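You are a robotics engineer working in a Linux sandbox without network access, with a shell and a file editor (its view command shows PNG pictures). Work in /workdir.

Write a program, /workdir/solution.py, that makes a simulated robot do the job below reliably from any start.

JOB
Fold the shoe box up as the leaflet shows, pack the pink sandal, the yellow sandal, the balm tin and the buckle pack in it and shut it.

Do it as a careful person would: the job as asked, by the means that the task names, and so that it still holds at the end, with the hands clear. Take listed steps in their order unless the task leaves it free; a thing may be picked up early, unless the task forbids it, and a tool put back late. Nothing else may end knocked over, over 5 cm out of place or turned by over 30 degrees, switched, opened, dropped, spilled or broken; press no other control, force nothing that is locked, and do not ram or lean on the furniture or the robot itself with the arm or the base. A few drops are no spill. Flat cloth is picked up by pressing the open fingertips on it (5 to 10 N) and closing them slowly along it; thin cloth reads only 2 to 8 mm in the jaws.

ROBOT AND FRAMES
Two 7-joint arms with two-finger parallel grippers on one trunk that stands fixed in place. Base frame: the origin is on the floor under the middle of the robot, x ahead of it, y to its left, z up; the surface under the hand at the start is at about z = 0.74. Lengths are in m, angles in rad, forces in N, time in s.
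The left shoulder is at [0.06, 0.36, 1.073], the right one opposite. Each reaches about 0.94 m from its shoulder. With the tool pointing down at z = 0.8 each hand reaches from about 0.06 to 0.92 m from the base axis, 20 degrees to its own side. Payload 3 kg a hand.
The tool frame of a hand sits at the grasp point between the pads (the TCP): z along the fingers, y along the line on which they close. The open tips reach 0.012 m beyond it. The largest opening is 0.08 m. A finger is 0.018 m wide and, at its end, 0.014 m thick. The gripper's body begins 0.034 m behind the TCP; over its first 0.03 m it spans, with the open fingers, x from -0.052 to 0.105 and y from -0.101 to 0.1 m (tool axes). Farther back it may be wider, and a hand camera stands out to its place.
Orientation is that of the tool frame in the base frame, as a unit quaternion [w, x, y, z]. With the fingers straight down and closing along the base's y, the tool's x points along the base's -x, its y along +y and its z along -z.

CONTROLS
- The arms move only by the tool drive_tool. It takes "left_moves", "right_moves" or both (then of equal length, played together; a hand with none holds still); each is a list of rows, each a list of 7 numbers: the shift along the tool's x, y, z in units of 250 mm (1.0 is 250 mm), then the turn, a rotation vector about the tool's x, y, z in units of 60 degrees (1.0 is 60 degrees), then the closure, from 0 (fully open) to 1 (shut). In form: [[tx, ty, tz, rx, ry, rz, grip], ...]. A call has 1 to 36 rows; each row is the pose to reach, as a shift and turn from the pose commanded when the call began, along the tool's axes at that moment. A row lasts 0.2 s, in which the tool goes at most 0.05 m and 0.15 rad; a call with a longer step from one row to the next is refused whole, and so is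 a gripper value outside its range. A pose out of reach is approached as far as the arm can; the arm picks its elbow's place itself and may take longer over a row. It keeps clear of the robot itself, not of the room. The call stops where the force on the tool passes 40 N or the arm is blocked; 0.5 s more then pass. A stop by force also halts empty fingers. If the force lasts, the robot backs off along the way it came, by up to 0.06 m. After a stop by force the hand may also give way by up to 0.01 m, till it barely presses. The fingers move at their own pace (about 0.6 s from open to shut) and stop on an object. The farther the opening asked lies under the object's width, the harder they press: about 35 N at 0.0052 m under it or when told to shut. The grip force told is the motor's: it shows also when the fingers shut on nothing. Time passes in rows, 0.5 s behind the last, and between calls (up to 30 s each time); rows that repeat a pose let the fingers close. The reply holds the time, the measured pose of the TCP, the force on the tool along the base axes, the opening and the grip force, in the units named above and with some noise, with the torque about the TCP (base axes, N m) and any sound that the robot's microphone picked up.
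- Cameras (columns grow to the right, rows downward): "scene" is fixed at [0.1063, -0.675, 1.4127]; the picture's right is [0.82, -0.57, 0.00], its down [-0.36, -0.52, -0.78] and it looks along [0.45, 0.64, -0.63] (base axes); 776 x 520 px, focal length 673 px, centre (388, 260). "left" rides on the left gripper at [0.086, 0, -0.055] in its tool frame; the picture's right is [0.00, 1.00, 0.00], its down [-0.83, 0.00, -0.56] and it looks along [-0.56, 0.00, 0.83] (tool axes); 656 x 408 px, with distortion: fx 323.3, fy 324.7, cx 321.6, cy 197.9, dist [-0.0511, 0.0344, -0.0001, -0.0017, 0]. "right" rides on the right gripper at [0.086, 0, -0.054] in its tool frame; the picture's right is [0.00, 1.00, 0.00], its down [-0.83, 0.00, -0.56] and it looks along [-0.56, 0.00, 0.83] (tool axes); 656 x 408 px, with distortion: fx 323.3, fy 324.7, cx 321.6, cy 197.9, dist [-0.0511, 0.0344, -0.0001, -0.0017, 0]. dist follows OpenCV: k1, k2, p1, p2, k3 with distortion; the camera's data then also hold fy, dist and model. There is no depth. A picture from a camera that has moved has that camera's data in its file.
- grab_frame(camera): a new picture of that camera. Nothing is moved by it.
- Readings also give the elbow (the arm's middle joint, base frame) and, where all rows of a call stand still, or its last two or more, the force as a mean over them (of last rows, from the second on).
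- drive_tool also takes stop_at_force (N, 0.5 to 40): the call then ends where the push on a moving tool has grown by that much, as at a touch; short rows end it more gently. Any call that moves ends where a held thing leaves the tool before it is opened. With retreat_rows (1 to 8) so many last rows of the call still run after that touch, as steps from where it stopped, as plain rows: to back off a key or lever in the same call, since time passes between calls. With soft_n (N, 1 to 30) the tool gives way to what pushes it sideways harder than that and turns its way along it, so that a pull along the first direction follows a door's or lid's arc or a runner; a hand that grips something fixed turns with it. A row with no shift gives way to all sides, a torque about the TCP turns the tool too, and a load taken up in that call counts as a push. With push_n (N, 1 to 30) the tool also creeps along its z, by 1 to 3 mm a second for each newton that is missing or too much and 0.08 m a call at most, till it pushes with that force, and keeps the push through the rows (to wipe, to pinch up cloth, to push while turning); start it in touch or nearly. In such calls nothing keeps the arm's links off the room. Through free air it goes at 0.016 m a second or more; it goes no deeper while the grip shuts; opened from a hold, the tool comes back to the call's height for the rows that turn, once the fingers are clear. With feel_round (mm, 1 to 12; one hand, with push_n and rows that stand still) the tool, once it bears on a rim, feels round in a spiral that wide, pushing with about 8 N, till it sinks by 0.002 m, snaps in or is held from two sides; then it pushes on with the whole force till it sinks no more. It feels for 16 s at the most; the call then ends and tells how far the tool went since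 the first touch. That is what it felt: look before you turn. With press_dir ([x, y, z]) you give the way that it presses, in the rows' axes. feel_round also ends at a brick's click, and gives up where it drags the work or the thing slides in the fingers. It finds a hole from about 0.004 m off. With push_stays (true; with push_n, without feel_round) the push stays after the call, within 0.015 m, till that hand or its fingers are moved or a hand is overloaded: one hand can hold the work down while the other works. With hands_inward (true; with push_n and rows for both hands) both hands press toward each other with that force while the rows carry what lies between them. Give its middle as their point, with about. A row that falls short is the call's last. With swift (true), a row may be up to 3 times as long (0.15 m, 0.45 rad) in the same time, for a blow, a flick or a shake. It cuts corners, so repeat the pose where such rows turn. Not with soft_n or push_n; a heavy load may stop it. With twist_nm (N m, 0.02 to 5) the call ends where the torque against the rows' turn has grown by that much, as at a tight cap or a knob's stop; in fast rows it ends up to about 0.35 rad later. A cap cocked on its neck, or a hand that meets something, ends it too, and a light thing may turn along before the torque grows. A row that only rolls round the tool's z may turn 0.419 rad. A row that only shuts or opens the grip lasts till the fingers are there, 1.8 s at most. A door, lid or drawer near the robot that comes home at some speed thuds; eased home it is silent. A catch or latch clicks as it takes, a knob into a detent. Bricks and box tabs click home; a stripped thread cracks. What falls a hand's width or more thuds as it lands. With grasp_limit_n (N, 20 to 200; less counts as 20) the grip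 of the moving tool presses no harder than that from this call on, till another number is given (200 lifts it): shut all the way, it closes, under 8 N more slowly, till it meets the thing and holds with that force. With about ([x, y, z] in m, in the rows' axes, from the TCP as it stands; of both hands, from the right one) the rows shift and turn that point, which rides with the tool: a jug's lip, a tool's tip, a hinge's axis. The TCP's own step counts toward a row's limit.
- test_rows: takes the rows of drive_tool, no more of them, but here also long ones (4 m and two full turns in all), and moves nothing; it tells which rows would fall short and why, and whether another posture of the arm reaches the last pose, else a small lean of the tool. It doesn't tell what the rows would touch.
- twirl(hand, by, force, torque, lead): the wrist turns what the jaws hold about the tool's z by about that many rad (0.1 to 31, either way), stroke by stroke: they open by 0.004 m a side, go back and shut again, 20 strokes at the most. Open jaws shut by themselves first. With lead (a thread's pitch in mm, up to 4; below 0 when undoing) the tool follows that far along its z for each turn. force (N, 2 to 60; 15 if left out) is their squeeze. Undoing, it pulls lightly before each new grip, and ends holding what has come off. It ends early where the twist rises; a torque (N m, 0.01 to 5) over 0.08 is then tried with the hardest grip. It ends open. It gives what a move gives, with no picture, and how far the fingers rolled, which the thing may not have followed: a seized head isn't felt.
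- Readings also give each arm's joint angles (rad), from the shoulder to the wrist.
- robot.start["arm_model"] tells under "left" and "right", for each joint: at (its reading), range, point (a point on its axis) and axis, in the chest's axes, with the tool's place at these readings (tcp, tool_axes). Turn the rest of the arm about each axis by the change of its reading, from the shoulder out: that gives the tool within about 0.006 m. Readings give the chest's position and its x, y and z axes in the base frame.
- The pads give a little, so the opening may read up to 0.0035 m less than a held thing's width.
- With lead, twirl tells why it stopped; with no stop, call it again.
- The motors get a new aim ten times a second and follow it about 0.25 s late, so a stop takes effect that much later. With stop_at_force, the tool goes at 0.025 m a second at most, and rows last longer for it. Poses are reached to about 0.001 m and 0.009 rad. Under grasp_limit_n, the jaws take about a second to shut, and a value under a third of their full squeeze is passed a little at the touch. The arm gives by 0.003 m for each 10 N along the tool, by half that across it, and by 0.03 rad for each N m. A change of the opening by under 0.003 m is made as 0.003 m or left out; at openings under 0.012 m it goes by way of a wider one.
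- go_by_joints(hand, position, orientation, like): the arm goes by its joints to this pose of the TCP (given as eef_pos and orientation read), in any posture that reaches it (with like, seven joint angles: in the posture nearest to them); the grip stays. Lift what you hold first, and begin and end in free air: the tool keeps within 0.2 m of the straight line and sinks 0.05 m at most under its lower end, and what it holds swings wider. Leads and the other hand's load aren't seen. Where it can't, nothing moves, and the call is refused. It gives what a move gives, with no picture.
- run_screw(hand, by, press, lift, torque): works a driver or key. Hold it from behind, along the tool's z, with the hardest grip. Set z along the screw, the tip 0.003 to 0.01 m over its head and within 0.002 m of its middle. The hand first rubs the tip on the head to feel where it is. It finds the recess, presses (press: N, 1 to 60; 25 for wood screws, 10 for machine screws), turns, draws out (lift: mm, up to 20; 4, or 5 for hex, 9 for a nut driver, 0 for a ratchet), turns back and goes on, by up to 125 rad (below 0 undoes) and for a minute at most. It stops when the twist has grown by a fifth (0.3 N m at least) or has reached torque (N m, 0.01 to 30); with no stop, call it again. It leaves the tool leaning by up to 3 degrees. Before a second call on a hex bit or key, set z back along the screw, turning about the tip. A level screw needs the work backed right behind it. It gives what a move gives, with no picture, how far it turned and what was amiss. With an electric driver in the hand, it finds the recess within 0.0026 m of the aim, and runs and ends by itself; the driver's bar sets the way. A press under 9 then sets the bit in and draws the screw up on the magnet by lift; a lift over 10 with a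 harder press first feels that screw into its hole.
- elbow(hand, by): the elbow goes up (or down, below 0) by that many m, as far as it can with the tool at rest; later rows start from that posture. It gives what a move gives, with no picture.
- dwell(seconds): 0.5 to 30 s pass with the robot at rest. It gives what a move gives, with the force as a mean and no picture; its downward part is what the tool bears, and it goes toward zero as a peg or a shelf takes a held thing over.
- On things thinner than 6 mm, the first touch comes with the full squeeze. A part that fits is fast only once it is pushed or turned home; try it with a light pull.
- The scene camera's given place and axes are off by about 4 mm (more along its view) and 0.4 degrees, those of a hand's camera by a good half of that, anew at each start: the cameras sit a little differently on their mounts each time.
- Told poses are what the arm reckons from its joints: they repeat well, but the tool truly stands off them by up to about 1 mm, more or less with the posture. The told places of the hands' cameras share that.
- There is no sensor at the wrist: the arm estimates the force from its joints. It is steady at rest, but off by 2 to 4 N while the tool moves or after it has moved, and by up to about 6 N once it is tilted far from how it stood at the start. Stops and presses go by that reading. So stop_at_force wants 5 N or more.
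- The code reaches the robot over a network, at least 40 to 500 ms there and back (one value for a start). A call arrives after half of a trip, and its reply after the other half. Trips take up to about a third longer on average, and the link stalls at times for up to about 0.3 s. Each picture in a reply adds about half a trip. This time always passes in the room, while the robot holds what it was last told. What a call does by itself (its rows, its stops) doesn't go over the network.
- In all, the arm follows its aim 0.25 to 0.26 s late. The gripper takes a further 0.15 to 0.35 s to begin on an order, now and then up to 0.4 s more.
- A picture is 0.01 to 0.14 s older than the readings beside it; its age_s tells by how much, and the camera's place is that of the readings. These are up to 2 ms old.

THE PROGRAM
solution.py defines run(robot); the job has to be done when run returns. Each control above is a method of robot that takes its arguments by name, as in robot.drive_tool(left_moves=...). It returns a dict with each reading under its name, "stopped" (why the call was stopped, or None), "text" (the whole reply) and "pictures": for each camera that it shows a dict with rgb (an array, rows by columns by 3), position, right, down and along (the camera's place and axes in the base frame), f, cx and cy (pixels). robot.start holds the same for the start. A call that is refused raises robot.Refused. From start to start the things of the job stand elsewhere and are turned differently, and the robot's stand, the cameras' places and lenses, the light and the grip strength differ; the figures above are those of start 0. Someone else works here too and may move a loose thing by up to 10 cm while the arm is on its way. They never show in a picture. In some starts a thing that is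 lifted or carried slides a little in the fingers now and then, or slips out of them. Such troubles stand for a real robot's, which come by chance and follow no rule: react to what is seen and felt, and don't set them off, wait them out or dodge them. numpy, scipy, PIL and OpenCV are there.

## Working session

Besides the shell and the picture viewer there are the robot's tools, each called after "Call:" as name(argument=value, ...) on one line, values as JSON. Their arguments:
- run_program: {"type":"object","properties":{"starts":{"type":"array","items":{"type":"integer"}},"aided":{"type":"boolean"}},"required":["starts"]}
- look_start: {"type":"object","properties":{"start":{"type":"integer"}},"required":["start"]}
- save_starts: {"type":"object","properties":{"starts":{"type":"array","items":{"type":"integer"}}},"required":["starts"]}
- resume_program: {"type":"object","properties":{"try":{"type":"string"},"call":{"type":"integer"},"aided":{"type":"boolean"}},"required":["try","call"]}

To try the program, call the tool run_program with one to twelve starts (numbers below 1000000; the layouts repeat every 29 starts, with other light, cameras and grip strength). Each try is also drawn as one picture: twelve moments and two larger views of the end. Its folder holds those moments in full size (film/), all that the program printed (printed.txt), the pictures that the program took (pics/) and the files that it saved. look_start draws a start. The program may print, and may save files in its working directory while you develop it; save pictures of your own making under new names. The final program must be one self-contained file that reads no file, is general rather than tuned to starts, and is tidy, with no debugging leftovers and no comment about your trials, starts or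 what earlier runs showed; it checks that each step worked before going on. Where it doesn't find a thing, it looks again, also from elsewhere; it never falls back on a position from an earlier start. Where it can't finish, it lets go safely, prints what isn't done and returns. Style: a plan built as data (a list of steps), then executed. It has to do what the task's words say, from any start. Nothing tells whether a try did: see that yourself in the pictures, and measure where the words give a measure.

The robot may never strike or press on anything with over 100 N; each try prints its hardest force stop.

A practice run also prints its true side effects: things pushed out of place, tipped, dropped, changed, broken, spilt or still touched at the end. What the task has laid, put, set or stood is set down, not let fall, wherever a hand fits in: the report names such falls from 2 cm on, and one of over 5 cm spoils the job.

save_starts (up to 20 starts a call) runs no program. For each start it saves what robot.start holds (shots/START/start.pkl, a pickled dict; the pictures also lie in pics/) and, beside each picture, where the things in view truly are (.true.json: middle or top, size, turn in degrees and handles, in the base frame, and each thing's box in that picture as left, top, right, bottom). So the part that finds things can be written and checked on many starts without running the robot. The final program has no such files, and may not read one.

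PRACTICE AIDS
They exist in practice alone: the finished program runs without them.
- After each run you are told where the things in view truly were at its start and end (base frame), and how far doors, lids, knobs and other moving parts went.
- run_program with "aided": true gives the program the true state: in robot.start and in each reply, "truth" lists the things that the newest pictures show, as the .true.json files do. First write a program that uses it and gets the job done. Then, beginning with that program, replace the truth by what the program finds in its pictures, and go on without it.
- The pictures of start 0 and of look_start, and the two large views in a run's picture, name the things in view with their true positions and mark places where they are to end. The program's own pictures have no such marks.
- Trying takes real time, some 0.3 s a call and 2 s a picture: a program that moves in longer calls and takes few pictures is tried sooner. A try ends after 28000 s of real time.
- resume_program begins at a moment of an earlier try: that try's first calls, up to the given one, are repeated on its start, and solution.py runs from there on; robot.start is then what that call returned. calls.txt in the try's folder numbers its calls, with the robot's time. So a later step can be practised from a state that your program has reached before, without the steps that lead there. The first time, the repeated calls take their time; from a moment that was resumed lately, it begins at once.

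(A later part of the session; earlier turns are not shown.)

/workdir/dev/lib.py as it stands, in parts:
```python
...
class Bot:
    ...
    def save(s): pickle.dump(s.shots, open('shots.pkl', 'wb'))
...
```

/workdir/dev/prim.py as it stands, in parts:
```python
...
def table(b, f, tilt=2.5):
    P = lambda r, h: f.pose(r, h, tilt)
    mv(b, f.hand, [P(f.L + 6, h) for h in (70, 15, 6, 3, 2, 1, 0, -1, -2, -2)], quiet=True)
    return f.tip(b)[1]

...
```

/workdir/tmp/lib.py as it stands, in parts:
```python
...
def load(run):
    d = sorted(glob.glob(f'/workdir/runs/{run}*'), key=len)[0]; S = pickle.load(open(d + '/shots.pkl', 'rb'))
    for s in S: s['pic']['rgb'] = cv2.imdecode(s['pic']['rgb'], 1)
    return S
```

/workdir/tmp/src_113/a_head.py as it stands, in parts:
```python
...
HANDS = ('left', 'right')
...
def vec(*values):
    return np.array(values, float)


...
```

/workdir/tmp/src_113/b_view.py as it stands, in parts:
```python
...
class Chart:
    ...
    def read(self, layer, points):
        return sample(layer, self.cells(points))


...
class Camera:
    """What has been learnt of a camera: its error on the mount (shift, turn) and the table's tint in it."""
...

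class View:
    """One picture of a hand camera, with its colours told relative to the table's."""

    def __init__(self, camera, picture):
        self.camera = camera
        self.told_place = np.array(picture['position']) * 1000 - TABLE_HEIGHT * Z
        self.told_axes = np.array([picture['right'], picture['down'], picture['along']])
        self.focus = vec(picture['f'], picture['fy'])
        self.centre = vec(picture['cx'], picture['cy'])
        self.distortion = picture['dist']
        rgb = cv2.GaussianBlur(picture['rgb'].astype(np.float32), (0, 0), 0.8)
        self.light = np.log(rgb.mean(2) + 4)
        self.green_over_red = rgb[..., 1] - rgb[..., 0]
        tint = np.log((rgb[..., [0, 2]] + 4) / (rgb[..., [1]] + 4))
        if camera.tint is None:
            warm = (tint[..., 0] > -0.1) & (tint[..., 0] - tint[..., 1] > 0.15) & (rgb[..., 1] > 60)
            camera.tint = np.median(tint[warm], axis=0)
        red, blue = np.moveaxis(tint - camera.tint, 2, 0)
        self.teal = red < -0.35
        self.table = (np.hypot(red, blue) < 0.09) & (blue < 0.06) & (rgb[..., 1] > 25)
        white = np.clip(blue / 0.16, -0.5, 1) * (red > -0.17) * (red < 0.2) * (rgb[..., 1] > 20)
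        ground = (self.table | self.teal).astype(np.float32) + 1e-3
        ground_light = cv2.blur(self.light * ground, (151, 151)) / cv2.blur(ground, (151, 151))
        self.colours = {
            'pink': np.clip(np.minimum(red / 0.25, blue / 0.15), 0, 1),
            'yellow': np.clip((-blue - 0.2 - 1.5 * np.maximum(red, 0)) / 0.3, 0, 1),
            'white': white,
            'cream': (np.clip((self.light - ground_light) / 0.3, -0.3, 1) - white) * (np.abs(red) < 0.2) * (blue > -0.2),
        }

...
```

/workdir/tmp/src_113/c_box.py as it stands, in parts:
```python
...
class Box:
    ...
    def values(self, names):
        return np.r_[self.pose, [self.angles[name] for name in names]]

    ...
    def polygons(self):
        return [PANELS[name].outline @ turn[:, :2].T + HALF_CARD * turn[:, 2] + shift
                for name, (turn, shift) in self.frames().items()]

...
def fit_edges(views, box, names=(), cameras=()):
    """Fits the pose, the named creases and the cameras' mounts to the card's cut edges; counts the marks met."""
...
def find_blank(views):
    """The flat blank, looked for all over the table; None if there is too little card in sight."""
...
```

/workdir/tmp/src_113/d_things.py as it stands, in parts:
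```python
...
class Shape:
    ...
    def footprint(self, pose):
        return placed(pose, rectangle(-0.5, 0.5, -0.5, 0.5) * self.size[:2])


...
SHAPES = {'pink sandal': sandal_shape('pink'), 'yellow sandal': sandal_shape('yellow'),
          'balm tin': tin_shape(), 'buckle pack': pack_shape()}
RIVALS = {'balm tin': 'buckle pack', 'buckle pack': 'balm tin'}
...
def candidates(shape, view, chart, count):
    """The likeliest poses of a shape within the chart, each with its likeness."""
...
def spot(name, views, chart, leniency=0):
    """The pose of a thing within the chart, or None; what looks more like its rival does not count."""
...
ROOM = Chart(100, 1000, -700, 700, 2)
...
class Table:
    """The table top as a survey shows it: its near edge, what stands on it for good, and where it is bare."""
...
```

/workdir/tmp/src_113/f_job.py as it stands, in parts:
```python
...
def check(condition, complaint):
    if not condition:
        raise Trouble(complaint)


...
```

```bash
cd /workdir && ls shots/0 shots/0/pics; cat shots/0/pics/*left.true.json | head -c 1500; echo; cat src/a_head.py; cat src/j_plan.py
```

```text
shots/0:
pics
start.pkl

shots/0/pics:
000_left.json
000_left.png
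000_left.true.json
000_right.json
000_right.png
000_right.true.json
000_scene.json
000_scene.png
000_scene.true.json
{"time_s": 0.0, "things": [{"name": "shoe box", "centre": [0.447, 0.064, 0.741], "size": [0.213, 0.163, 0.003], "yaw": 169.0, "tilt": 0, "foot_top_z": [0.74, 0.743], "box": [6, -17, 196, 143]}, {"name": "pink sandal", "centre": [0.397, 0.386, 0.76], "size": [0.122, 0.048, 0.039], "yaw": -42.0, "tilt": 0, "foot_top_z": [0.74, 0.779], "box": [393, -14, 461, 31]}, {"name": "shoe box inside", "top": [0.446, 0.062, 0.743], "size": [0.186, 0.126], "yaw": 169.0}, {"name": "yellow sandal", "centre": [0.722, -0.261, 0.76], "size": [0.122, 0.048, 0.039], "yaw": -149.0, "tilt": 0, "foot_top_z": [0.74, 0.779]}, {"name": "balm tin", "centre": [0.563, 0.371, 0.75], "size": [0.048, 0.048, 0.021], "yaw": 171.0, "tilt": 0, "foot_top_z": [0.74, 0.761], "box": [387, 120, 431, 164]}, {"name": "buckle pack", "centre": [0.401, -0.319, 0.751], "size": [0.052, 0.034, 0.022], "yaw": -111.0, "tilt": 0, "foot_top_z": [0.74, 0.762]}, {"name": "shoe box left lid wing", "centre": [0.523, -0.166, 0.741], "handles": [[0.535, -0.18, 0.741]], "moves": "turns", "axis": [-0.2, -0.98, 0.0], "pivot": [0.505, -0.159, 0.741], "now": 0.0, "shut_open": [90.0, 0.0], "box": [-18, 100, -5, 121]}, {"name": "shoe box left back ear", "centre": [0.554, -0.065, 0.741], "handles": [[0.54, -0.084, 0.741]], "moves": "turns", "axis": [-0.98, 0.2, 0.0], "pivot": [0.56, -0.039, 0.741], "now": 0.0, "shut_open": [90.0, 0.0], "box": [-3, 109, 62, 153]}, {"name": "box leaflet", "centre": [0.723, 0.062, 0.873], "size": [0.42, 0.193, 0.
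"""Folds the shoe box from its flat blank, packs four things in it and shuts it.

Lengths are in mm and angles in degrees.  The room frame is the robot's base frame with its origin raised to the
table top.  The box frame has its origin under the middle of the box's floor, u pointing away from the robot and
v toward the front wall, which lies to the robot's left.
"""
from contextlib import suppress
from dataclasses import dataclass, replace

import cv2
import numpy as np
from scipy.optimize import least_squares
from scipy.spatial.transform import Rotation

TABLE_HEIGHT = 740.0
HANDS = ('left', 'right')


class Trouble(Exception):
    """A step did not work."""


def vec(*values):
    return np.array(values, float)


def sin(degrees):
    return np.sin(np.radians(degrees))


def cos(degrees):
    return np.cos(np.radians(degrees))


def wrap(degrees, period=360):
    return (degrees + period / 2) % period - period / 2


def turn_about(axis, degrees):
    return cv2.Rodrigues(np.asarray(axis, float) * np.radians(degrees))[0]


X, Y, Z = np.eye(3)


def rx(degrees):
    return turn_about(X, degrees)


def ry(degrees):
    return turn_about(Y, degrees)


def rz(degrees):
    return turn_about(Z, degrees)


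def placed(pose, points):
    """Takes points (2D or 3D) from the frame that stands at pose = (x, y, yaw) into the room."""
    points = np.asarray(points, float)
    size = points.shape[-1]
    return points @ rz(pose[2])[:size, :size].T + vec(pose[0], pose[1], 0)[:size]


def seen_from(pose, points):
    """The inverse of placed."""
    points = np.asarray(points, float)
    size = points.shape[-1]
    return (points - vec(pose[0], pose[1], 0)[:size]) @ rz(pose[2])[:size, :size]


def rectangle(x0, x1, y0, y1):
    return vec((x0, y0), (x1, y0), (x1, y1), (x0, y1))


def descend(cost, start, steps, halvings):
    """Pattern search; returns the best values and their cost."""
    best, steps = np.array(start, float), np.array(steps, float)
    lowest = cost(best)
    for _ in range(halvings):
        improved = True
        while improved:
            improved = False
            for step in np.vstack([np.diag(steps), -np.diag(steps)]):
                value = cost(best + step)
                if value < lowest:
                    best, lowest, improved = best + step, value, True
        steps /= 2
    return best, lowest


# ---------------------------------------------------------------------------------------------------- the plan

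PLAN = [
    ('find the blank and the things', survey),
    ('gather the things out of the way', clear_the_way),
    ('square the blank up', square_up),
    ('prise up the near side', prise, 'near side'),
    ('prise up the far side', prise, 'far side'),
    ('stand the far side up', crease_side, 'far side'),
    ('stand the near side up', crease_side, 'near side'),
    ('fold the far front ear in', fold_ear, 'far front ear'),
    ('fold the near front ear in', fold_ear, 'near front ear'),
    ('fold the near back ear in', fold_ear, 'near back ear'),
    ('fold the far back ear in', fold_ear, 'far back ear'),
    ('stand the front wall up', raise_front),
    ('roll the inner wall in till its tabs click', close_front),
    ('make room for the right arm', shift_for_wings),
    ('prise up the near wing', prise, 'near wing'),
    ('fold the near wing', crease_wing, 'near wing'),
    ('prise up the far wing', prise, 'far wing'),
    ('fold the far wing', crease_wing, 'far wing'),
    ('prise up the flap', prise, 'flap'),
    ('fold the flap', crease_flap),
    ('raise the back wall and the lid', raise_lid),
    ('press the front wall down', reseat_front),
    ('pack the pink sandal', pack, 'pink sandal', 48, -5),
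    ('pack the yellow sandal', pack, 'yellow sandal', -48, -5),
    ('make room between the sandals', part_sandals),
    ('pack the balm tin', pack, 'balm tin', 0, -25),
    ('pack the buckle pack', pack, 'buckle pack', 0, 31),
    ('shut the lid', shut_lid),
]
TRIES = 6


def carry_out(job, title, action, *arguments):
    """Runs a step, again after each trouble; tells whether it worked in the end."""
    for _ in range(TRIES):
        try:
            action(job, *arguments)
            return True
        except (Trouble, ValueError, cv2.error) as trouble:
            print(f'{title}: {trouble}')
        try:
            job.withdraw()
        except Trouble as trouble:
            print(f'taking the hands away: {trouble}')
    return False


def run(robot):
    job = Job(robot)
    for number, step in enumerate(PLAN):
        if not carry_out(job, *step):
            print('Not done: ' + '; '.join(title for title, *_ in PLAN[number:]))
            return
    print('The box is folded, packed and shut.')
```

```bash
cd /workdir && cp src/b_view.py tmp/b_view_113.py && python3 - <<'E'
import re
p='src/b_view.py'; s=open(p).read()
old='''            warm = (tint[..., 0] > -0.1) & (tint[..., 0] - tint[..., 1] > 0.15) & (rgb[..., 1] > 60)
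            camera.tint = np.median(tint[warm], axis=0)
'''
new='''            camera.tint = table_tint(tint, rgb[..., 1] > 35)
'''
assert old in s
s=s.replace(old,new)
old='''class View:
'''
new='''def table_tint(tint, lit):
    """The tint of what borders on the blank, the only wide patch of teal in a picture."""
    teal = tint[..., 0] < -0.3
    blank = cv2.morphologyEx((teal & lit).astype(np.uint8), cv2.MORPH_OPEN, np.ones((45, 45), np.uint8))
    border = (cv2.dilate(blank, np.ones((81, 81), np.uint8)) > 0) & lit & ~teal
    check(border.any(), 'the blank is not in sight')
    return np.median(tint[border], axis=0)


class View:
'''
s=s.replace(old,new,1)
open(p,'w').write(s)
E
cat > tmp/tint.py <<'E'
from lib import *
import json, os
from PIL import Image
def pic(path):
    d = json.load(open(path[:-4] + '.json')); d['rgb'] = np.array(Image.open(path).convert('RGB')); return d
def old_tint(picture):
    rgb = cv2.GaussianBlur(picture['rgb'].astype(np.float32), (0, 0), 0.8)
    tint = np.log((rgb[..., [0, 2]] + 4) / (rgb[..., [1]] + 4))
    warm = (tint[..., 0] > -0.1) & (tint[..., 0] - tint[..., 1] > 0.15) & (rgb[..., 1] > 60)
    return np.median(tint[warm], axis=0), tint, rgb
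np.set_printoptions(precision=3)
if __name__ == '__main__':
  for run in sorted(glob.glob('/workdir/runs/113_start*') + glob.glob('/workdir/runs/106_start*')+ glob.glob('/workdir/runs/098_start*')):
    out = []
    for hand in HANDS:
        ps = sorted(glob.glob(f'{run}/pics/*_{hand}.png'))[1:3]
        cam = Camera(np.zeros(6))
        views = [View(cam, pic(p)) for p in ps]
        o, tint, rgb = old_tint(pic(ps[0]))
        out.append(f"{cam.tint} d={cam.tint - o} {[round(float(v.table.mean()), 2) for v in views]} teal {np.percentile(tint[views[0].teal][:,0],[50,90])} g {np.median(rgb[views[0].teal][:,1]):.0f}")
    print(os.path.basename(run)[9:], *out)
E
cd tmp && python3 tint.py
```

```text
100 [ 0.083 -0.173] d=[-0.007  0.015] [0.2, 0.4] teal [-0.651 -0.582] g 149 [ 0.052 -0.165] d=[-0.002  0.007] [0.25, 0.52] teal [-0.684 -0.611] g 131
101 [ 0.051 -0.185] d=[-0.001  0.016] [0.29, 0.47] teal [-0.708 -0.643] g 108 [ 0.094 -0.215] d=[-0.001  0.004] [0.32, 0.49] teal [-0.643 -0.578] g 116
102 [ 0.145 -0.262] d=[-0.005  0.002] [0.35, 0.32] teal [-0.592 -0.524] g 104 [ 0.167 -0.253] d=[0.002 0.001] [0.46, 0.49] teal [-0.59  -0.511] g 79
103 [ 0.058 -0.199] d=[-0.004  0.005] [0.32, 0.32] teal [-0.705 -0.636] g 94 [ 0.075 -0.198] d=[-0.001  0.002] [0.39, 0.41] teal [-0.679 -0.615] g 94
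104 [ 0.124 -0.221] d=[-0.006  0.006] [0.34, 0.31] teal [-0.609 -0.544] g 116 [ 0.101 -0.232] d=[-0.001  0.006] [0.43, 0.43] teal [-0.653 -0.583] g 90
105 [ 0.091 -0.183] d=[-0.004  0.012] [0.3, 0.41] teal [-0.654 -0.589] g 112 [ 0.042 -0.139] d=[-0.002  0.005] [0.35, 0.45] teal [-0.714 -0.65 ] g 95
106 [ 0.156 -0.225] d=[-0.011  0.014] [0.19, 0.41] teal [-0.569 -0.493] g 120 [ 0.111 -0.207] d=[-0.003  0.005] [0.21, 0.47] teal [-0.622 -0.551] g 116
107 [ 0.114 -0.216] d=[-0.006  0.006] [0.31, 0.38] teal [-0.641 -0.572] g 89 [ 0.131 -0.228] d=[0.002 0.   ] [0.37, 0.47] teal [-0.627 -0.557] g 85
108 [ 0.099 -0.232] d=[-0.01   0.008] [0.37, 0.39] teal [-0.646 -0.58 ] g 120 [ 0.078 -0.213] d=[0.    0.002] [0.42, 0.48] teal [-0.661 -0.592] g 122
109 [ 0.079 -0.223] d=[-0.005  0.014] [0.19, 0.39] teal [-0.658 -0.577] g 124 [ 0.088 -0.244] d=[-0.002  0.007] [0.23, 0.52] teal [-0.65  -0.579] g 117
110 [ 0.104 -0.197] d=[-0.001  0.008] [0.3, 0.39] teal [-0.647 -0.584] g 100 [ 0.081 -0.185] d=[-0.006  0.01 ] [0.35, 0.55] teal [-0.663 -0.6  ] g 97
111 [ 0.11  -0.221] d=[-0.004  0.015] [0.38, 0.43] teal [-0.623 -0.557] g 138 [ 0.042 -0.186] d=[-0.003 -0.   ] [0.44, 0.46] teal [-0.703 -0.639] g 116
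119 [ 0.061 -0.172] d=[-0.004  0.007] [0.33, 0.33] teal [-0.685 -0.613] g 117 [ 0.042 -0.169] d=[-0.003  0.002] [0.4, 0.45] teal [-0.711 -0.64 ] g 101
120 [ 0.089 -0.193] d=[-0.011  0.006] [0.21, 0.43] teal [-0.643 -0.571] g 134 [ 0.102 -0.202] d=[-0.006  0.008] [0.23, 0.47] teal [-0.626 -0.556] g 133
121 [ 0.072 -0.221] d=[-0.005  0.006] [0.34, 0.39] teal [-0.691 -0.62 ] g 94 [ 0.125 -0.219] d=[-0.     0.004] [0.42, 0.48] teal [-0.635 -0.569] g 82
122 [ 0.044 -0.151] d=[-0.006  0.01 ] [0.25, 0.34] teal [-0.707 -0.641] g 110 [ 0.062 -0.16 ] d=[-0.002  0.003] [0.31, 0.46] teal [-0.693 -0.628] g 96
123 [ 0.046 -0.158] d=[-0.003  0.011] [0.21, 0.43] teal [-0.702 -0.629] g 128 [ 0.028 -0.156] d=[-0.005  0.012] [0.24, 0.52] teal [-0.703 -0.634] g 156
124 [ 0.161 -0.206] d=[-0.006  0.017] [0.4, 0.45] teal [-0.573 -0.508] g 123 [ 0.067 -0.146] d=[-0.    -0.001] [0.45, 0.39] teal [-0.694 -0.628] g 91
125 [ 0.068 -0.175] d=[-0.005  0.007] [0.37, 0.28] teal [-0.671 -0.605] g 115 [ 0.071 -0.178] d=[-0.002  0.004] [0.45, 0.38] teal [-0.675 -0.604] g 99
126 [ 0.055 -0.201] d=[-0.003  0.011] [0.23, 0.38] teal [-0.686 -0.621] g 126 [ 0.091 -0.236] d=[-0.004  0.006] [0.29, 0.48] teal [-0.654 -0.59 ] g 101
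127 [ 0.085 -0.196] d=[-0.005  0.005] [0.34, 0.28] teal [-0.678 -0.61 ] g 87 [ 0.121 -0.218] d=[-0.002  0.004] [0.42, 0.44] teal [-0.638 -0.571] g 81
128 [ 0.086 -0.174] d=[-0.008  0.016] [0.4, 0.38] teal [-0.669 -0.602] g 105 [ 0.093 -0.192] d=[-0.001  0.001] [0.42, 0.38] teal [-0.659 -0.592] g 99
129 [ 0.109 -0.241] d=[-0.007  0.007] [0.19, 0.35] teal [-0.628 -0.558] g 124 [ 0.13  -0.266] d=[-0.002  0.005] [0.24, 0.53] teal [-0.606 -0.535] g 103
130 [ 0.112 -0.2  ] d=[-0.001  0.012] [0.28, 0.43] teal [-0.635 -0.573] g 103 [ 0.086 -0.204] d=[-0.003  0.005] [0.32, 0.47] teal [-0.668 -0.599] g 86
131 [ 0.103 -0.143] d=[-0.007  0.007] [0.35, 0.31] teal [-0.634 -0.567] g 118 [ 0.079 -0.157] d=[-0.001  0.002] [0.46, 0.49] teal [-0.671 -0.598] g 98
132 [ 0.054 -0.189] d=[-0.005  0.01 ] [0.33, 0.4] teal [-0.686 -0.618] g 133 [ 0.081 -0.19 ] d=[-0.002 -0.001] [0.39, 0.44] teal [-0.65  -0.588] g 135
133 [ 0.08  -0.201] d=[-0.008  0.008] [0.34, 0.33] teal [-0.654 -0.592] g 125 [ 0.052 -0.182] d=[-0.001  0.006] [0.43, 0.42] teal [-0.708 -0.639] g 91
134 [ 0.099 -0.192] d=[-0.004  0.011] [0.29, 0.4] teal [-0.647 -0.581] g 106 [ 0.102 -0.199] d=[-0.001  0.006] [0.35, 0.45] teal [-0.649 -0.585] g 92
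135 [-0.018 -0.132] d=[-0.201  0.053] [0.2, 0.37] teal [-0.752 -0.678] g 147 [ 0.091 -0.215] d=[-0.002  0.005] [0.22, 0.46] teal [-0.646 -0.573] g 120
136 [ 0.078 -0.208] d=[-0.003  0.008] [0.32, 0.39] teal [-0.677 -0.608] g 92 [ 0.092 -0.218] d=[-0.     0.001] [0.37, 0.46] teal [-0.671 -0.606] g 83
137 [-0.031 -0.128] d=[-0.133 -0.009] [0.36, 0.37] teal [-0.793 -0.718] g 106 [ 0.096 -0.197] d=[-0.002  0.005] [0.42, 0.44] teal [-0.66  -0.591] g 92
138 [ 0.088 -0.197] d=[-0.009  0.015] [0.19, 0.38] teal [-0.64  -0.566] g 143 [ 0.141 -0.221] d=[-0.003  0.007] [0.23, 0.53] teal [-0.589 -0.518] g 117
139 [ 0.075 -0.138] d=[-0.001  0.005] [0.3, 0.38] teal [-0.677 -0.613] g 98 [ 0.064 -0.123] d=[-0.004  0.008] [0.35, 0.54] teal [-0.718 -0.648] g 70
140 [ 0.074 -0.148] d=[-0.005  0.016] [0.36, 0.36] teal [-0.665 -0.599] g 136 [ 0.074 -0.193] d=[-0.003 -0.   ] [0.44, 0.46] teal [-0.681 -0.619] g 101
141 [ 0.091 -0.175] d=[-0.007  0.018] [0.33, 0.42] teal [-0.641 -0.576] g 135 [ 0.073 -0.155] d=[-0.002 -0.002] [0.36, 0.46] teal [-0.666 -0.602] g 117
142 [ 0.106 -0.219] d=[-0.004  0.011] [0.33, 0.48] teal [-0.638 -0.571] g 101 [ 0.085 -0.208] d=[-0.004  0.007] [0.33, 0.43] teal [-0.666 -0.603] g 91
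```

Call:
save_starts(starts=[1020,1021,1022,1023,1024,1025,1026,1027,1028,1029,1030,1031,1032,1033,1034,1035,1036,1037,1038,1039])

```text
shots/1020: start.pkl, pics/000_scene.true.json, pics/000_right.true.json, pics/000_left.true.json
shots/1021: start.pkl, pics/000_scene.true.json, pics/000_right.true.json, pics/000_left.true.json
shots/1022: start.pkl, pics/000_scene.true.json, pics/000_right.true.json, pics/000_left.true.json
shots/1023: start.pkl, pics/000_scene.true.json, pics/000_right.true.json, pics/000_left.true.json
shots/1024: start.pkl, pics/000_scene.true.json, pics/000_right.true.json, pics/000_left.true.json
shots/1025: start.pkl, pics/000_scene.true.json, pics/000_right.true.json, pics/000_left.true.json
shots/1026: start.pkl, pics/000_scene.true.json, pics/000_right.true.json, pics/000_left.true.json
shots/1027: start.pkl, pics/000_scene.true.json, pics/000_right.true.json, pics/000_left.true.json
shots/1028: start.pkl, pics/000_scene.true.json, pics/000_right.true.json, pics/000_left.true.json
shots/1029: start.pkl, pics/000_scene.true.json, pics/000_right.true.json, pics/000_left.true.json
shots/1030: start.pkl, pics/000_scene.true.json, pics/000_right.true.json, pics/000_left.true.json
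shots/1031: start.pkl, pics/000_scene.true.json, pics/000_right.true.json, pics/000_left.true.json
shots/1032: start.pkl, pics/000_scene.true.json, pics/000_right.true.json, pics/000_left.true.json
shots/1033: start.pkl, pics/000_scene.true.json, pics/000_right.true.json, pics/000_left.true.json
shots/1034: start.pkl, pics/000_scene.true.json, pics/000_right.true.json, pics/000_left.true.json
shots/1035: start.pkl, pics/000_scene.true.json, pics/000_right.true.json, pics/000_left.true.json
shots/1036: start.pkl, pics/000_scene.true.json, pics/000_right.true.json, pics/000_left.true.json
shots/1037: start.pkl, pics/000_scene.true.json, pics/000_right.true.json, pics/000_left.true.json
shots/1038: start.pkl, pics/000_scene.true.json, pics/000_right.true.json, pics/000_left.true.json
shots/1039: start.pkl, pics/000_scene.true.json, pics/000_right.true.json, pics/000_left.true.json
```

Call:
save_starts(starts=[1040,1041,1042,1043,1044,1045,1046,1047,1048,1049,1050,1051,1052,1053,1054,1055,1056,1057,1058,1059])

```text
shots/1040: start.pkl, pics/000_scene.true.json, pics/000_right.true.json, pics/000_left.true.json
shots/1041: start.pkl, pics/000_scene.true.json, pics/000_right.true.json, pics/000_left.true.json
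shots/1042: start.pkl, pics/000_scene.true.json, pics/000_right.true.json, pics/000_left.true.json
shots/1043: start.pkl, pics/000_scene.true.json, pics/000_right.true.json, pics/000_left.true.json
shots/1044: start.pkl, pics/000_scene.true.json, pics/000_right.true.json, pics/000_left.true.json
shots/1045: start.pkl, pics/000_scene.true.json, pics/000_right.true.json, pics/000_left.true.json
shots/1046: start.pkl, pics/000_scene.true.json, pics/000_right.true.json, pics/000_left.true.json
shots/1047: start.pkl, pics/000_scene.true.json, pics/000_right.true.json, pics/000_left.true.json
shots/1048: start.pkl, pics/000_scene.true.json, pics/000_right.true.json, pics/000_left.true.json
shots/1049: start.pkl, pics/000_scene.true.json, pics/000_right.true.json, pics/000_left.true.json
shots/1050: start.pkl, pics/000_scene.true.json, pics/000_right.true.json, pics/000_left.true.json
shots/1051: start.pkl, pics/000_scene.true.json, pics/000_right.true.json, pics/000_left.true.json
shots/1052: start.pkl, pics/000_scene.true.json, pics/000_right.true.json, pics/000_left.true.json
shots/1053: start.pkl, pics/000_scene.true.json, pics/000_right.true.json, pics/000_left.true.json
shots/1054: start.pkl, pics/000_scene.true.json, pics/000_right.true.json, pics/000_left.true.json
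shots/1055: start.pkl, pics/000_scene.true.json, pics/000_right.true.json, pics/000_left.true.json
shots/1056: start.pkl, pics/000_scene.true.json, pics/000_right.true.json, pics/000_left.true.json
shots/1057: start.pkl, pics/000_scene.true.json, pics/000_right.true.json, pics/000_left.true.json
shots/1058: start.pkl, pics/000_scene.true.json, pics/000_right.true.json, pics/000_left.true.json
shots/1059: start.pkl, pics/000_scene.true.json, pics/000_right.true.json, pics/000_left.true.json
```

Call:
save_starts(starts=[1060,1061,1062,1063,1064,1065,1066,1067,1068,1069,1070,1071,1072,1073,1074,1075,1076,1077,1078,1079])

```text
shots/1060: start.pkl, pics/000_scene.true.json, pics/000_right.true.json, pics/000_left.true.json
shots/1061: start.pkl, pics/000_scene.true.json, pics/000_right.true.json, pics/000_left.true.json
shots/1062: start.pkl, pics/000_scene.true.json, pics/000_right.true.json, pics/000_left.true.json
shots/1063: start.pkl, pics/000_scene.true.json, pics/000_right.true.json, pics/000_left.true.json
shots/1064: start.pkl, pics/000_scene.true.json, pics/000_right.true.json, pics/000_left.true.json
shots/1065: start.pkl, pics/000_scene.true.json, pics/000_right.true.json, pics/000_left.true.json
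shots/1066: start.pkl, pics/000_scene.true.json, pics/000_right.true.json, pics/000_left.true.json
shots/1067: start.pkl, pics/000_scene.true.json, pics/000_right.true.json, pics/000_left.true.json
shots/1068: start.pkl, pics/000_scene.true.json, pics/000_right.true.json, pics/000_left.true.json
shots/1069: start.pkl, pics/000_scene.true.json, pics/000_right.true.json, pics/000_left.true.json
shots/1070: start.pkl, pics/000_scene.true.json, pics/000_right.true.json, pics/000_left.true.json
shots/1071: start.pkl, pics/000_scene.true.json, pics/000_right.true.json, pics/000_left.true.json
shots/1072: start.pkl, pics/000_scene.true.json, pics/000_right.true.json, pics/000_left.true.json
shots/1073: start.pkl, pics/000_scene.true.json, pics/000_right.true.json, pics/000_left.true.json
shots/1074: start.pkl, pics/000_scene.true.json, pics/000_right.true.json, pics/000_left.true.json
shots/1075: start.pkl, pics/000_scene.true.json, pics/000_right.true.json, pics/000_left.true.json
shots/1076: start.pkl, pics/000_scene.true.json, pics/000_right.true.json, pics/000_left.true.json
shots/1077: start.pkl, pics/000_scene.true.json, pics/000_right.true.json, pics/000_left.true.json
shots/1078: start.pkl, pics/000_scene.true.json, pics/000_right.true.json, pics/000_left.true.json
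shots/1079: start.pkl, pics/000_scene.true.json, pics/000_right.true.json, pics/000_left.true.json
```

```bash
cd /workdir/tmp && nproc && cat > camstat.py <<'E'
from tint import *
rows = []
for d in sorted(glob.glob('/workdir/shots/*'), key=lambda p: int(p.split('/')[-1])):
    for hand in HANDS:
        p = pic(f'{d}/pics/000_{hand}.png')
        o, tint, rgb = old_tint(p)
        try: t = table_tint(tint, rgb[..., 1] > 35)
        except Trouble: continue
        table = np.hypot(*np.moveaxis(tint - t, 2, 0)) < 0.09
        table = cv2.erode(table.astype(np.uint8), np.ones((5, 5), np.uint8)) > 0
        if table.sum() < 500: print('few', d, hand, t); continue
        raw = p['rgb'].astype(np.float32)
        noise = np.std(((raw[..., 0] - raw[..., 1]) - cv2.blur(raw[..., 0] - raw[..., 1], (5, 5)))[table])
        rows.append((int(d.split('/')[-1]), hand == 'right', *t, np.median(rgb[table][:, 1]), np.percentile(rgb[table][:, 1], 98), noise, (raw.max(2) >= 254).mean()))
rows = np.array(rows); np.save('camstat.npy', rows)
print(len(rows))
for k, n in zip(range(2, 8), ('red', 'blue', 'g50', 'g98', 'noise', 'sat')):
    o = np.argsort(rows[:, k])
    print(n, np.percentile(rows[:, k], [0, 2, 10, 50, 90, 98, 100]), 'low', rows[o[:4], :2].astype(int).tolist(), 'high', rows[o[-4:], :2].astype(int).tolist())
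E
python3 camstat.py
```

```text
2
214
red [-0.075  0.02   0.042  0.087  0.133  0.156  0.191] low [[1052, 0], [1053, 0], [9, 0], [1065, 1]] high [[1051, 1], [1078, 1], [1017, 0], [10, 1]]
blue [-0.312 -0.294 -0.254 -0.203 -0.147 -0.106 -0.045] low [[27, 0], [1078, 1], [1078, 0], [1048, 0]] high [[5, 1], [1052, 0], [9, 0], [1065, 1]]
g50 [ 67.76   74.82   84.002 109.565 140.755 153.537 166.495] low [[1027, 0], [1023, 0], [9, 0], [1050, 0]] high [[1011, 1], [1048, 1], [1005, 1], [1079, 1]]
g98 [101.027 114.932 124.331 144.994 173.123 198.366 237.911] low [[1027, 0], [1015, 0], [1032, 1], [1043, 0]] high [[13, 0], [1053, 0], [1024, 0], [9, 0]]
noise [0.541 0.55  0.585 0.823 1.377 1.503 1.54 ] low [[1034, 1], [1031, 1], [1020, 0], [24, 1]] high [[1026, 1], [1041, 1], [17, 0], [1005, 0]]
sat [0.    0.    0.    0.    0.    0.019 0.058] low [[0, 0], [0, 1], [1, 0], [1, 1]] high [[1064, 1], [1000, 0], [6, 0], [6, 1]]
```

```bash
cd /workdir/tmp && python3 -c "
from PIL import Image
L=[(1052,'left'),(1065,'right'),(9,'left'),(1078,'right'),(1027,'left'),(1005,'left')]
ims=[Image.open(f'../shots/{s}/pics/000_{h}.png').convert('RGB') for s,h in L]
W,H=ims[0].size
o=Image.new('RGB',(3*W,2*H))
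for i,im in enumerate(ims): o.paste(im,((i%3)*W,(i//3)*H))
o.resize((3*W*2//3,2*H*2//3)).save('a.png')
"
```

```text
(no output)
```

View /workdir/tmp/a.png

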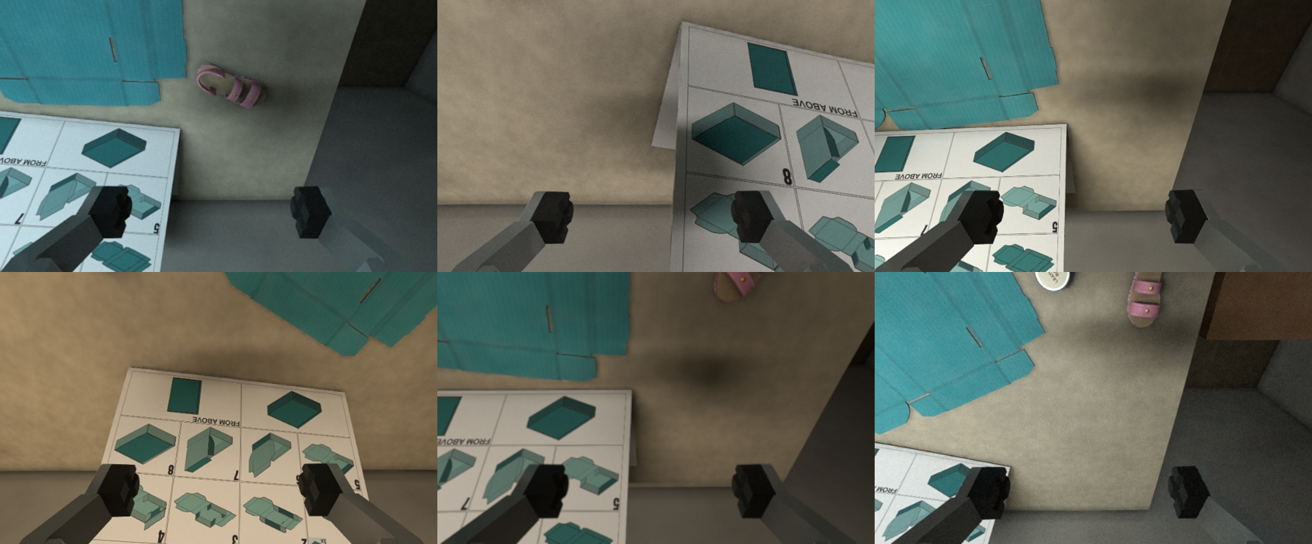

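```bash
cd /workdir/tmp && cat > survey_test.py <<'E'
from tint import *
import multiprocessing as mp, time
def truth(start):
    T = {}
    for f in glob.glob(f'/workdir/shots/{start % 29}/pics/*.true.json'):
        for t in json.load(open(f))['things']:
            if t['name'] in SHAPES or t['name'] == 'shoe box': T[t['name']] = vec(t['centre'][0] * 1000, t['centre'][1] * 1000, t['yaw'])
    return T
def sources():
    S = {}
    for run in sorted(glob.glob('/workdir/runs/113_start*') + glob.glob('/workdir/runs/106_start*')+ glob.glob('/workdir/runs/098_start*')):
        S[int(run.split('start')[-1])] = run
    for lay in (0, 1, 2, 27, 28):
        for run in sorted(glob.glob(f'/workdir/runs/0[89]*_start*'))[::-1]:
            n = int(run.split('start')[-1])
            if n % 29 == lay and len(glob.glob(run + '/pics/003_left.png')): S[n] = run; break
    return S
def pictures(run):
    ps = [p for p in sorted(glob.glob(f'{run}/pics/*.png')) if not os.path.basename(p).startswith('000')][:6]
    return [(p.split('_')[-1][:-4], pic(p)) for p in ps]
def one(a):
    start, run, target = a
    cv2.setNumThreads(1)
    P = pictures(run); T = truth(start)
    if target is not None:
        for hand in HANDS:
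            first = [p for h, p in P if h == hand][0]
            o, tint, rgb = old_tint(first); t = table_tint(tint, rgb[..., 1] > 35)
            g = np.median(rgb[np.hypot(*np.moveaxis(tint - t, 2, 0)) < 0.09][:, 1])
            gain = np.exp([target[0] - t[0], 0, target[1] - t[1]]) * target[2] / g
            for h, p in P:
                if h == hand: p['rgb'] = np.clip(p['rgb'] * gain + np.random.RandomState(1).randn(408, 656, 3) * target[3], 0, 255).astype(np.uint8)
    cams = {h: Camera(np.zeros(6)) for h in HANDS}
    V = [View(cams[h], p) for h, p in P]; views, close = V[:4], V[4:]
    box = find_blank(views)
    if box is None: return f'{start} NO BLANK'
    box, _ = fit_edges(views + close, box, cameras=list(cams.values()))
    out = f"{start}({start % 29}) met {min(len(fit_edges([v], box)[1]) for v in close)}"
    things = {}
    for name in SHAPES:
        found = [(pose, like) for v in views for pose, like in candidates(SHAPES[name], v, ROOM, 4)]
        good = max([l for p, l in found if np.hypot(*(p[:2] - T[name][:2])) < 10], default=0)
        bad = max([l for p, l in found if np.hypot(*(p[:2] - T[name][:2])) > 20 and not (name in RIVALS and np.hypot(*(p[:2] - T[RIVALS[name]][:2])) < 20)], default=0)
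        pose = spot(name, views, ROOM)
        ok = 'MISS' if pose is None else ('WRONG' if np.hypot(*(pose[:2] - T[name][:2])) > 10 else '')
        out += f' {name[:4]} {good:.2f}/{bad:.2f}{ok}'
        things[name] = T[name]
    table = Table(views, box.polygons() + [SHAPES[n].footprint(p) for n, p in things.items()])
    return out + f' edge {table.edge:.0f} leaf {table.leaflet_x:.0f}'
if __name__ == '__main__':
    target = eval(sys.argv[1]); S = sources()
    if len(sys.argv) > 2: S = {k: S[k] for k in eval(sys.argv[2]) if k in S}
    with mp.Pool(2) as pool:
        for r in pool.imap(one, [(s, r, target) for s, r in S.items()]): print(r, flush=True)
E
time OMP_NUM_THREADS=1 python3 survey_test.py None
```

```text
100(13) met 358 pink 0.93/0.59 yell 0.85/0.51 balm 0.82/0.33 buck 0.88/0.49 edge 448 leaf 886
101(14) met 384 pink 0.88/0.56 yell 0.90/0.63 balm 0.74/0.35 buck 0.88/0.50 edge 350 leaf 772
102(15) met 358 pink 0.92/0.55 yell 0.91/0.75 balm 0.81/0.35 buck 0.89/0.52 edge 248 leaf 682
103(16) met 370 pink 0.92/0.67 yell 0.87/0.66 balm 0.75/0.36 buck 0.88/0.48 edge 298 leaf 740
104(17) met 374 pink 0.92/0.59 yell 0.92/0.78 balm 0.81/0.37 buck 0.92/0.42 edge 248 leaf 650
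105(18) met 355 pink 0.92/0.58 yell 0.91/0.64 balm 0.86/0.38 buck 0.92/0.51 edge 300 leaf 676
106(19) met 345 pink 0.91/0.53 yell 0.88/0.60 balm 0.85/0.32 buck 0.89/0.55 edge 450 leaf 840
107(20) met 269 pink 0.91/0.73 yell 0.90/0.77 balm 0.83/0.38 buck 0.91/0.40 edge 300 leaf 692
108(21) met 346 pink 0.91/0.65 yell 0.89/0.65 balm 0.83/0.39 buck 0.93/0.46 edge 200 leaf 560
109(22) met 351 pink 0.91/0.61 yell 0.92/0.68 balm 0.75/0.44 buck 0.88/0.41 edge 448 leaf 890
110(23) met 340 pink 0.88/0.47 yell 0.87/0.57 balm 0.83/0.42 buck 0.90/0.47 edge 350 leaf 802
111(24) met 366 pink 0.91/0.53 yell 0.86/0.72 balm 0.79/0.37 buck 0.89/0.37 edge 248 leaf 656
119(3) met 379 pink 0.91/0.56 yell 0.86/0.62 balm 0.77/0.34 buck 0.88/0.51 edge 298 leaf 744
120(4) met 375 pink 0.88/0.48 yell 0.86/0.62 balm 0.80/0.35 buck 0.92/0.48 edge 448 leaf 900
121(5) met 373 pink 0.91/0.64 yell 0.89/0.78 balm 0.81/0.34 buck 0.90/0.50 edge 248 leaf 656
122(6) met 357 pink 0.91/0.49 yell 0.88/0.66 balm 0.81/0.36 buck 0.81/0.50 edge 348 leaf 718
123(7) met 371 pink 0.91/0.70 yell 0.77/0.62 balm 0.82/0.42 buck 0.94/0.00 edge 446 leaf 858multiprocessing.pool.RemoteTraceback: 
"""
Traceback (most recent call last):
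  File "/workdir/tmp/survey_test.py", line 42, in one
    good = max([l for p, l in found if np.hypot(*(p[:2] - T[name][:2])) < 10], default=0)
                                                          ~^^^^^^
KeyError: 'yellow sandal'
"""

The above exception was the direct cause of the following exception:

Traceback (most recent call last):
  File "/workdir/tmp/survey_test.py", line 54, in <module>
    for r in pool.imap(one, [(s, r, target) for s, r in S.items()]): print(r, flush=True)
             ~~~~~~~~~^^^^^^^^^^^^^^^^^^^^^^^^^^^^^^^^^^^^^^^^^^^^^
KeyError: 'yellow sandal'

real	1m38.811s
user	3m12.280s
sys	0m1.273s
```

```bash
cd /workdir/tmp && python3 - <<'E'
s=open('survey_test.py').read()
s=s.replace("""        found = [(pose, like) for v in views for pose, like in candidates(SHAPES[name], v, ROOM, 4)]
""","""        found = [(pose, like) for v in views for pose, like in candidates(SHAPES[name], v, ROOM, 4)]
        if name not in T: T[name] = max(found, key=lambda f: f[1])[0]; out += ' ?'
""")
open('survey_test.py','w').write(s)
E
time OMP_NUM_THREADS=1 python3 survey_test.py None "list(range(124,143))+list(range(100))"
```

```text
124(8) met 385 pink 0.85/0.48 ? yell 0.91/0.72 balm 0.91/0.37 buck 0.84/0.45 edge 248 leaf 696
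125(9) met 340 pink 0.91/0.62 yell 0.85/0.70 balm 0.80/0.32 buck 0.93/0.48 edge 248 leaf 688
126(10) met 381 pink 0.83/0.45 yell 0.90/0.67 balm 0.85/0.38 buck 0.86/0.48 edge 398 leaf 824
127(11) met 369 pink 0.92/0.63 yell 0.90/0.72 balm 0.84/0.47 buck 0.84/0.43 edge 248 leaf 652
128(12) met 351 pink 0.92/0.56 yell 0.86/0.72 balm 0.91/0.37 buck 0.92/0.45 edge 248 leaf 680
129(13) met 382 pink 0.93/0.59 yell 0.84/0.51 balm 0.79/0.33 buck 0.89/0.52 edge 450 leaf 884
130(14) met 373 pink 0.89/0.57 yell 0.90/0.63 balm 0.72/0.38 buck 0.86/0.52 edge 350 leaf 770
131(15) met 376 pink 0.92/0.56 yell 0.91/0.75 balm 0.83/0.34 buck 0.86/0.47 edge 250 leaf 682
132(16) met 360 pink 0.92/0.67 yell 0.86/0.67 balm 0.75/0.38 buck 0.92/0.44 edge 298 leaf 740
133(17) met 378 pink 0.93/0.59 yell 0.92/0.78 balm 0.82/0.37 buck 0.89/0.51 edge 250 leaf 652
134(18) met 377 pink 0.92/0.58 yell 0.92/0.64 balm 0.86/0.36 buck 0.91/0.51 edge 300 leaf 676
135(19) met 348 pink 0.91/0.53 yell 0.85/0.61 balm 0.85/0.38 buck 0.92/0.57 edge 450 leaf 838
136(20) met 291 pink 0.92/0.73 yell 0.90/0.77 balm 0.83/0.40 buck 0.89/0.43 edge 300 leaf 692
137(21) met 347 pink 0.91/0.64 yell 0.90/0.66 balm 0.82/0.37 buck 0.94/0.54 edge 200 leaf 558
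138(22) met 375 pink 0.90/0.60 yell 0.91/0.68 balm 0.77/0.36 buck 0.85/0.50 edge 448 leaf 892
139(23) met 361 pink 0.87/0.46 yell 0.88/0.63 balm 0.82/0.40 buck 0.91/0.48 edge 350 leaf 800
140(24) met 362 pink 0.91/0.54 yell 0.90/0.71 balm 0.82/0.37 buck 0.84/0.38 edge 248 leaf 658
141(25) met 368 pink 0.92/0.56 yell 0.86/0.65 balm 0.91/0.40 buck 0.88/0.41 edge 298 leaf 712
142(26) met 363 pink 0.87/0.67 yell 0.87/0.56 balm 0.84/0.41 buck 0.89/0.42 edge 348 leaf 786
real	1m39.839s
user	3m12.176s
sys	0m1.049s
```

```bash
cd /workdir/tmp && for t in "(-0.13,-0.03,62,3)" "(0.26,-0.38,62,3)" "(0.09,-0.2,190,2)" "(-0.06,-0.34,120,2)"; do echo "== $t"; OMP_NUM_THREADS=1 python3 survey_test.py "$t" "[101,103,109,110,111,120,122,123,124,126,127,130]" 2>&1 | tail -13; done
```

```text
== (-0.13,-0.03,62,3)
101(14) met 309 pink 0.86/0.55 yell 0.89/0.62 balm 0.72/0.32 buck 0.87/0.50 edge 352 leaf 772
103(16) met 253 pink 0.90/0.63 yell 0.86/0.66 balm 0.73/0.34 buck 0.84/0.39 edge 298 leaf 740
109(22) met 305 pink 0.90/0.61 yell 0.92/0.68 balm 0.70/0.36 buck 0.85/0.44 edge 448 leaf 890
110(23) met 292 pink 0.87/0.46 yell 0.87/0.46 balm 0.74/0.34 buck 0.85/0.48 edge 350 leaf 802
111(24) met 242 pink 0.90/0.53 yell 0.86/0.70 balm 0.75/0.39 buck 0.85/0.46 edge 248 leaf 658
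120(4) met 173 pink 0.86/0.48 yell 0.84/0.63 balm 0.77/0.36 buck 0.90/0.46 edge 448 leaf 896
122(6) met 262 pink 0.90/0.50 yell 0.86/0.65 balm 0.77/0.34 buck 0.78/0.49 edge 350 leaf 718
123(7) met 190 pink 0.90/0.63 yell 0.75/0.63 balm 0.78/0.39 buck 0.90/0.12 edge 448 leaf 858
124(8) met 322 pink 0.85/0.48 ? yell 0.90/0.72 balm 0.85/0.29 buck 0.81/0.45 edge 248 leaf 696
126(10) met 261 pink 0.81/0.44 yell 0.89/0.62 balm 0.84/0.36 buck 0.84/0.47 edge 400 leaf 824
127(11) met 242 pink 0.90/0.64 yell 0.90/0.71 balm 0.81/0.45 buck 0.83/0.36 edge 248 leaf 652
130(14) met 281 pink 0.88/0.56 yell 0.89/0.62 balm 0.67/0.34 buck 0.84/0.52 edge 350 leaf 770
== (0.26,-0.38,62,3)
101(14) met 376 pink 0.87/0.55 yell 0.88/0.62 balm 0.69/0.32 buck 0.84/0.52 edge 350 leaf 772
103(16) met 371 pink 0.90/0.65 yell 0.85/0.66 balm 0.70/0.34 buck 0.79/0.48 edge 298 leaf 740
109(22) met 348 pink 0.89/0.62 yell 0.91/0.68 balm 0.66/0.37 buck 0.80/0.44 edge 448 leaf 890
110(23) met 339 pink 0.87/0.47 yell 0.86/0.47 balm 0.69/0.34 buck 0.81/0.47 edge 350 leaf 800
111(24) met 360 pink 0.90/0.53 yell 0.86/0.70 balm 0.71/0.34 buck 0.79/0.49 edge 248 leaf 658
120(4) met 371 pink 0.87/0.48 yell 0.83/0.63 balm 0.72/0.36 buck 0.87/0.47 edge 448 leaf 896
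122(6) met 363 pink 0.90/0.50 yell 0.84/0.65 balm 0.74/0.34 buck 0.72/0.48 edge 350 leaf 718
123(7) met 368 pink 0.90/0.67 yell 0.74/0.63 balm 0.74/0.37 buck 0.88/0.42 edge 448 leaf 858
124(8) met 384 pink 0.85/0.48 ? yell 0.90/0.71 balm 0.81/0.30 buck 0.74/0.45 edge 248 leaf 696
126(10) met 377 pink 0.82/0.44 yell 0.88/0.63 balm 0.80/0.37 buck 0.79/0.47 edge 400 leaf 824
127(11) met 362 pink 0.90/0.64 yell 0.89/0.70 balm 0.78/0.41 buck 0.77/0.38 edge 250 leaf 654
130(14) met 368 pink 0.89/0.55 yell 0.87/0.62 balm 0.64/0.36 buck 0.79/0.50 edge 350 leaf 770
== (0.09,-0.2,190,2)
101(14) met 386 pink 0.84/0.57 yell 0.91/0.62 balm 0.64/0.34 buck 0.93/0.39 edge 352 leaf 772
103(16) met 375 pink 0.91/0.67 yell 0.88/0.66 balm 0.41/0.41MISS buck 0.92/0.31 edge 298 leaf 740
109(22) met 360 pink 0.91/0.61 yell 0.93/0.68 balm 0.46/0.38MISS buck 0.89/0.47 edge 448 leaf 890
110(23) met 354 pink 0.76/0.43 yell 0.89/0.61 balm 0.82/0.41 buck 0.89/0.67 edge 350 leaf 802
111(24) met 376 pink 0.90/0.53 yell 0.88/0.72 balm 0.36/0.36MISS buck 0.91/0.00 edge 248 leaf 658
120(4) met 375 pink 0.86/0.46 yell 0.87/0.62 balm 0.67/0.37 buck 0.92/0.00 edge 448 leaf 898
122(6) met 365 pink 0.48/0.34MISS yell 0.89/0.65 balm 0.00/0.35MISS buck 0.92/0.51 edge 350 leaf 720
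123(7) met 376 pink 0.87/0.67 yell 0.77/0.62 balm 0.45/0.41MISS buck 0.94/0.00 edge 446 leaf 858
124(8) met 385 pink 0.57/0.37MISS ? yell 0.92/0.71 balm 0.18/0.32MISS buck 0.92/0.40 edge 248 leaf 500
126(10) met 386 pink 0.75/0.36 yell 0.91/0.62 balm 0.00/0.38MISS buck 0.91/0.00 edge 400 leaf 826
127(11) met 368 pink 0.46/0.37MISS yell 0.92/0.71 balm 0.32/0.37MISS buck 0.90/0.71 edge 248 leaf 652
130(14) met 385 pink 0.85/0.57 yell 0.91/0.62 balm 0.64/0.33 buck 0.92/0.49 edge 350 leaf 770
== (-0.06,-0.34,120,2)
101(14) met 378 pink 0.88/0.55 yell 0.90/0.63 balm 0.71/0.37 buck 0.88/0.45 edge 350 leaf 772
103(16) met 371 pink 0.91/0.68 yell 0.87/0.66 balm 0.75/0.36 buck 0.87/0.47 edge 298 leaf 740
109(22) met 348 pink 0.91/0.62 yell 0.92/0.68 balm 0.73/0.40 buck 0.87/0.41 edge 448 leaf 890
110(23) met 345 pink 0.88/0.46 yell 0.87/0.54 balm 0.80/0.38 buck 0.89/0.46 edge 350 leaf 802
111(24) met 366 pink 0.91/0.53 yell 0.86/0.72 balm 0.78/0.40 buck 0.87/0.00 edge 248 leaf 658
120(4) met 372 pink 0.87/0.48 yell 0.85/0.62 balm 0.79/0.37 buck 0.91/0.47 edge 448 leaf 900
122(6) met 359 pink 0.90/0.49 yell 0.88/0.66 balm 0.79/0.35 buck 0.79/0.50 edge 350 leaf 718
123(7) met 371 pink 0.91/0.68 yell 0.76/0.62 balm 0.81/0.40 buck 0.93/0.37 edge 446 leaf 858
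124(8) met 382 pink 0.85/0.48 ? yell 0.91/0.72 balm 0.89/0.30 buck 0.82/0.45 edge 248 leaf 696
126(10) met 381 pink 0.83/0.43 yell 0.90/0.65 balm 0.85/0.38 buck 0.86/0.47 edge 398 leaf 824
127(11) met 369 pink 0.91/0.63 yell 0.91/0.71 balm 0.83/0.46 buck 0.83/0.49 edge 248 leaf 652
130(14) met 373 pink 0.89/0.57 yell 0.89/0.63 balm 0.63/0.35 buck 0.85/0.51 edge 348 leaf 770
```

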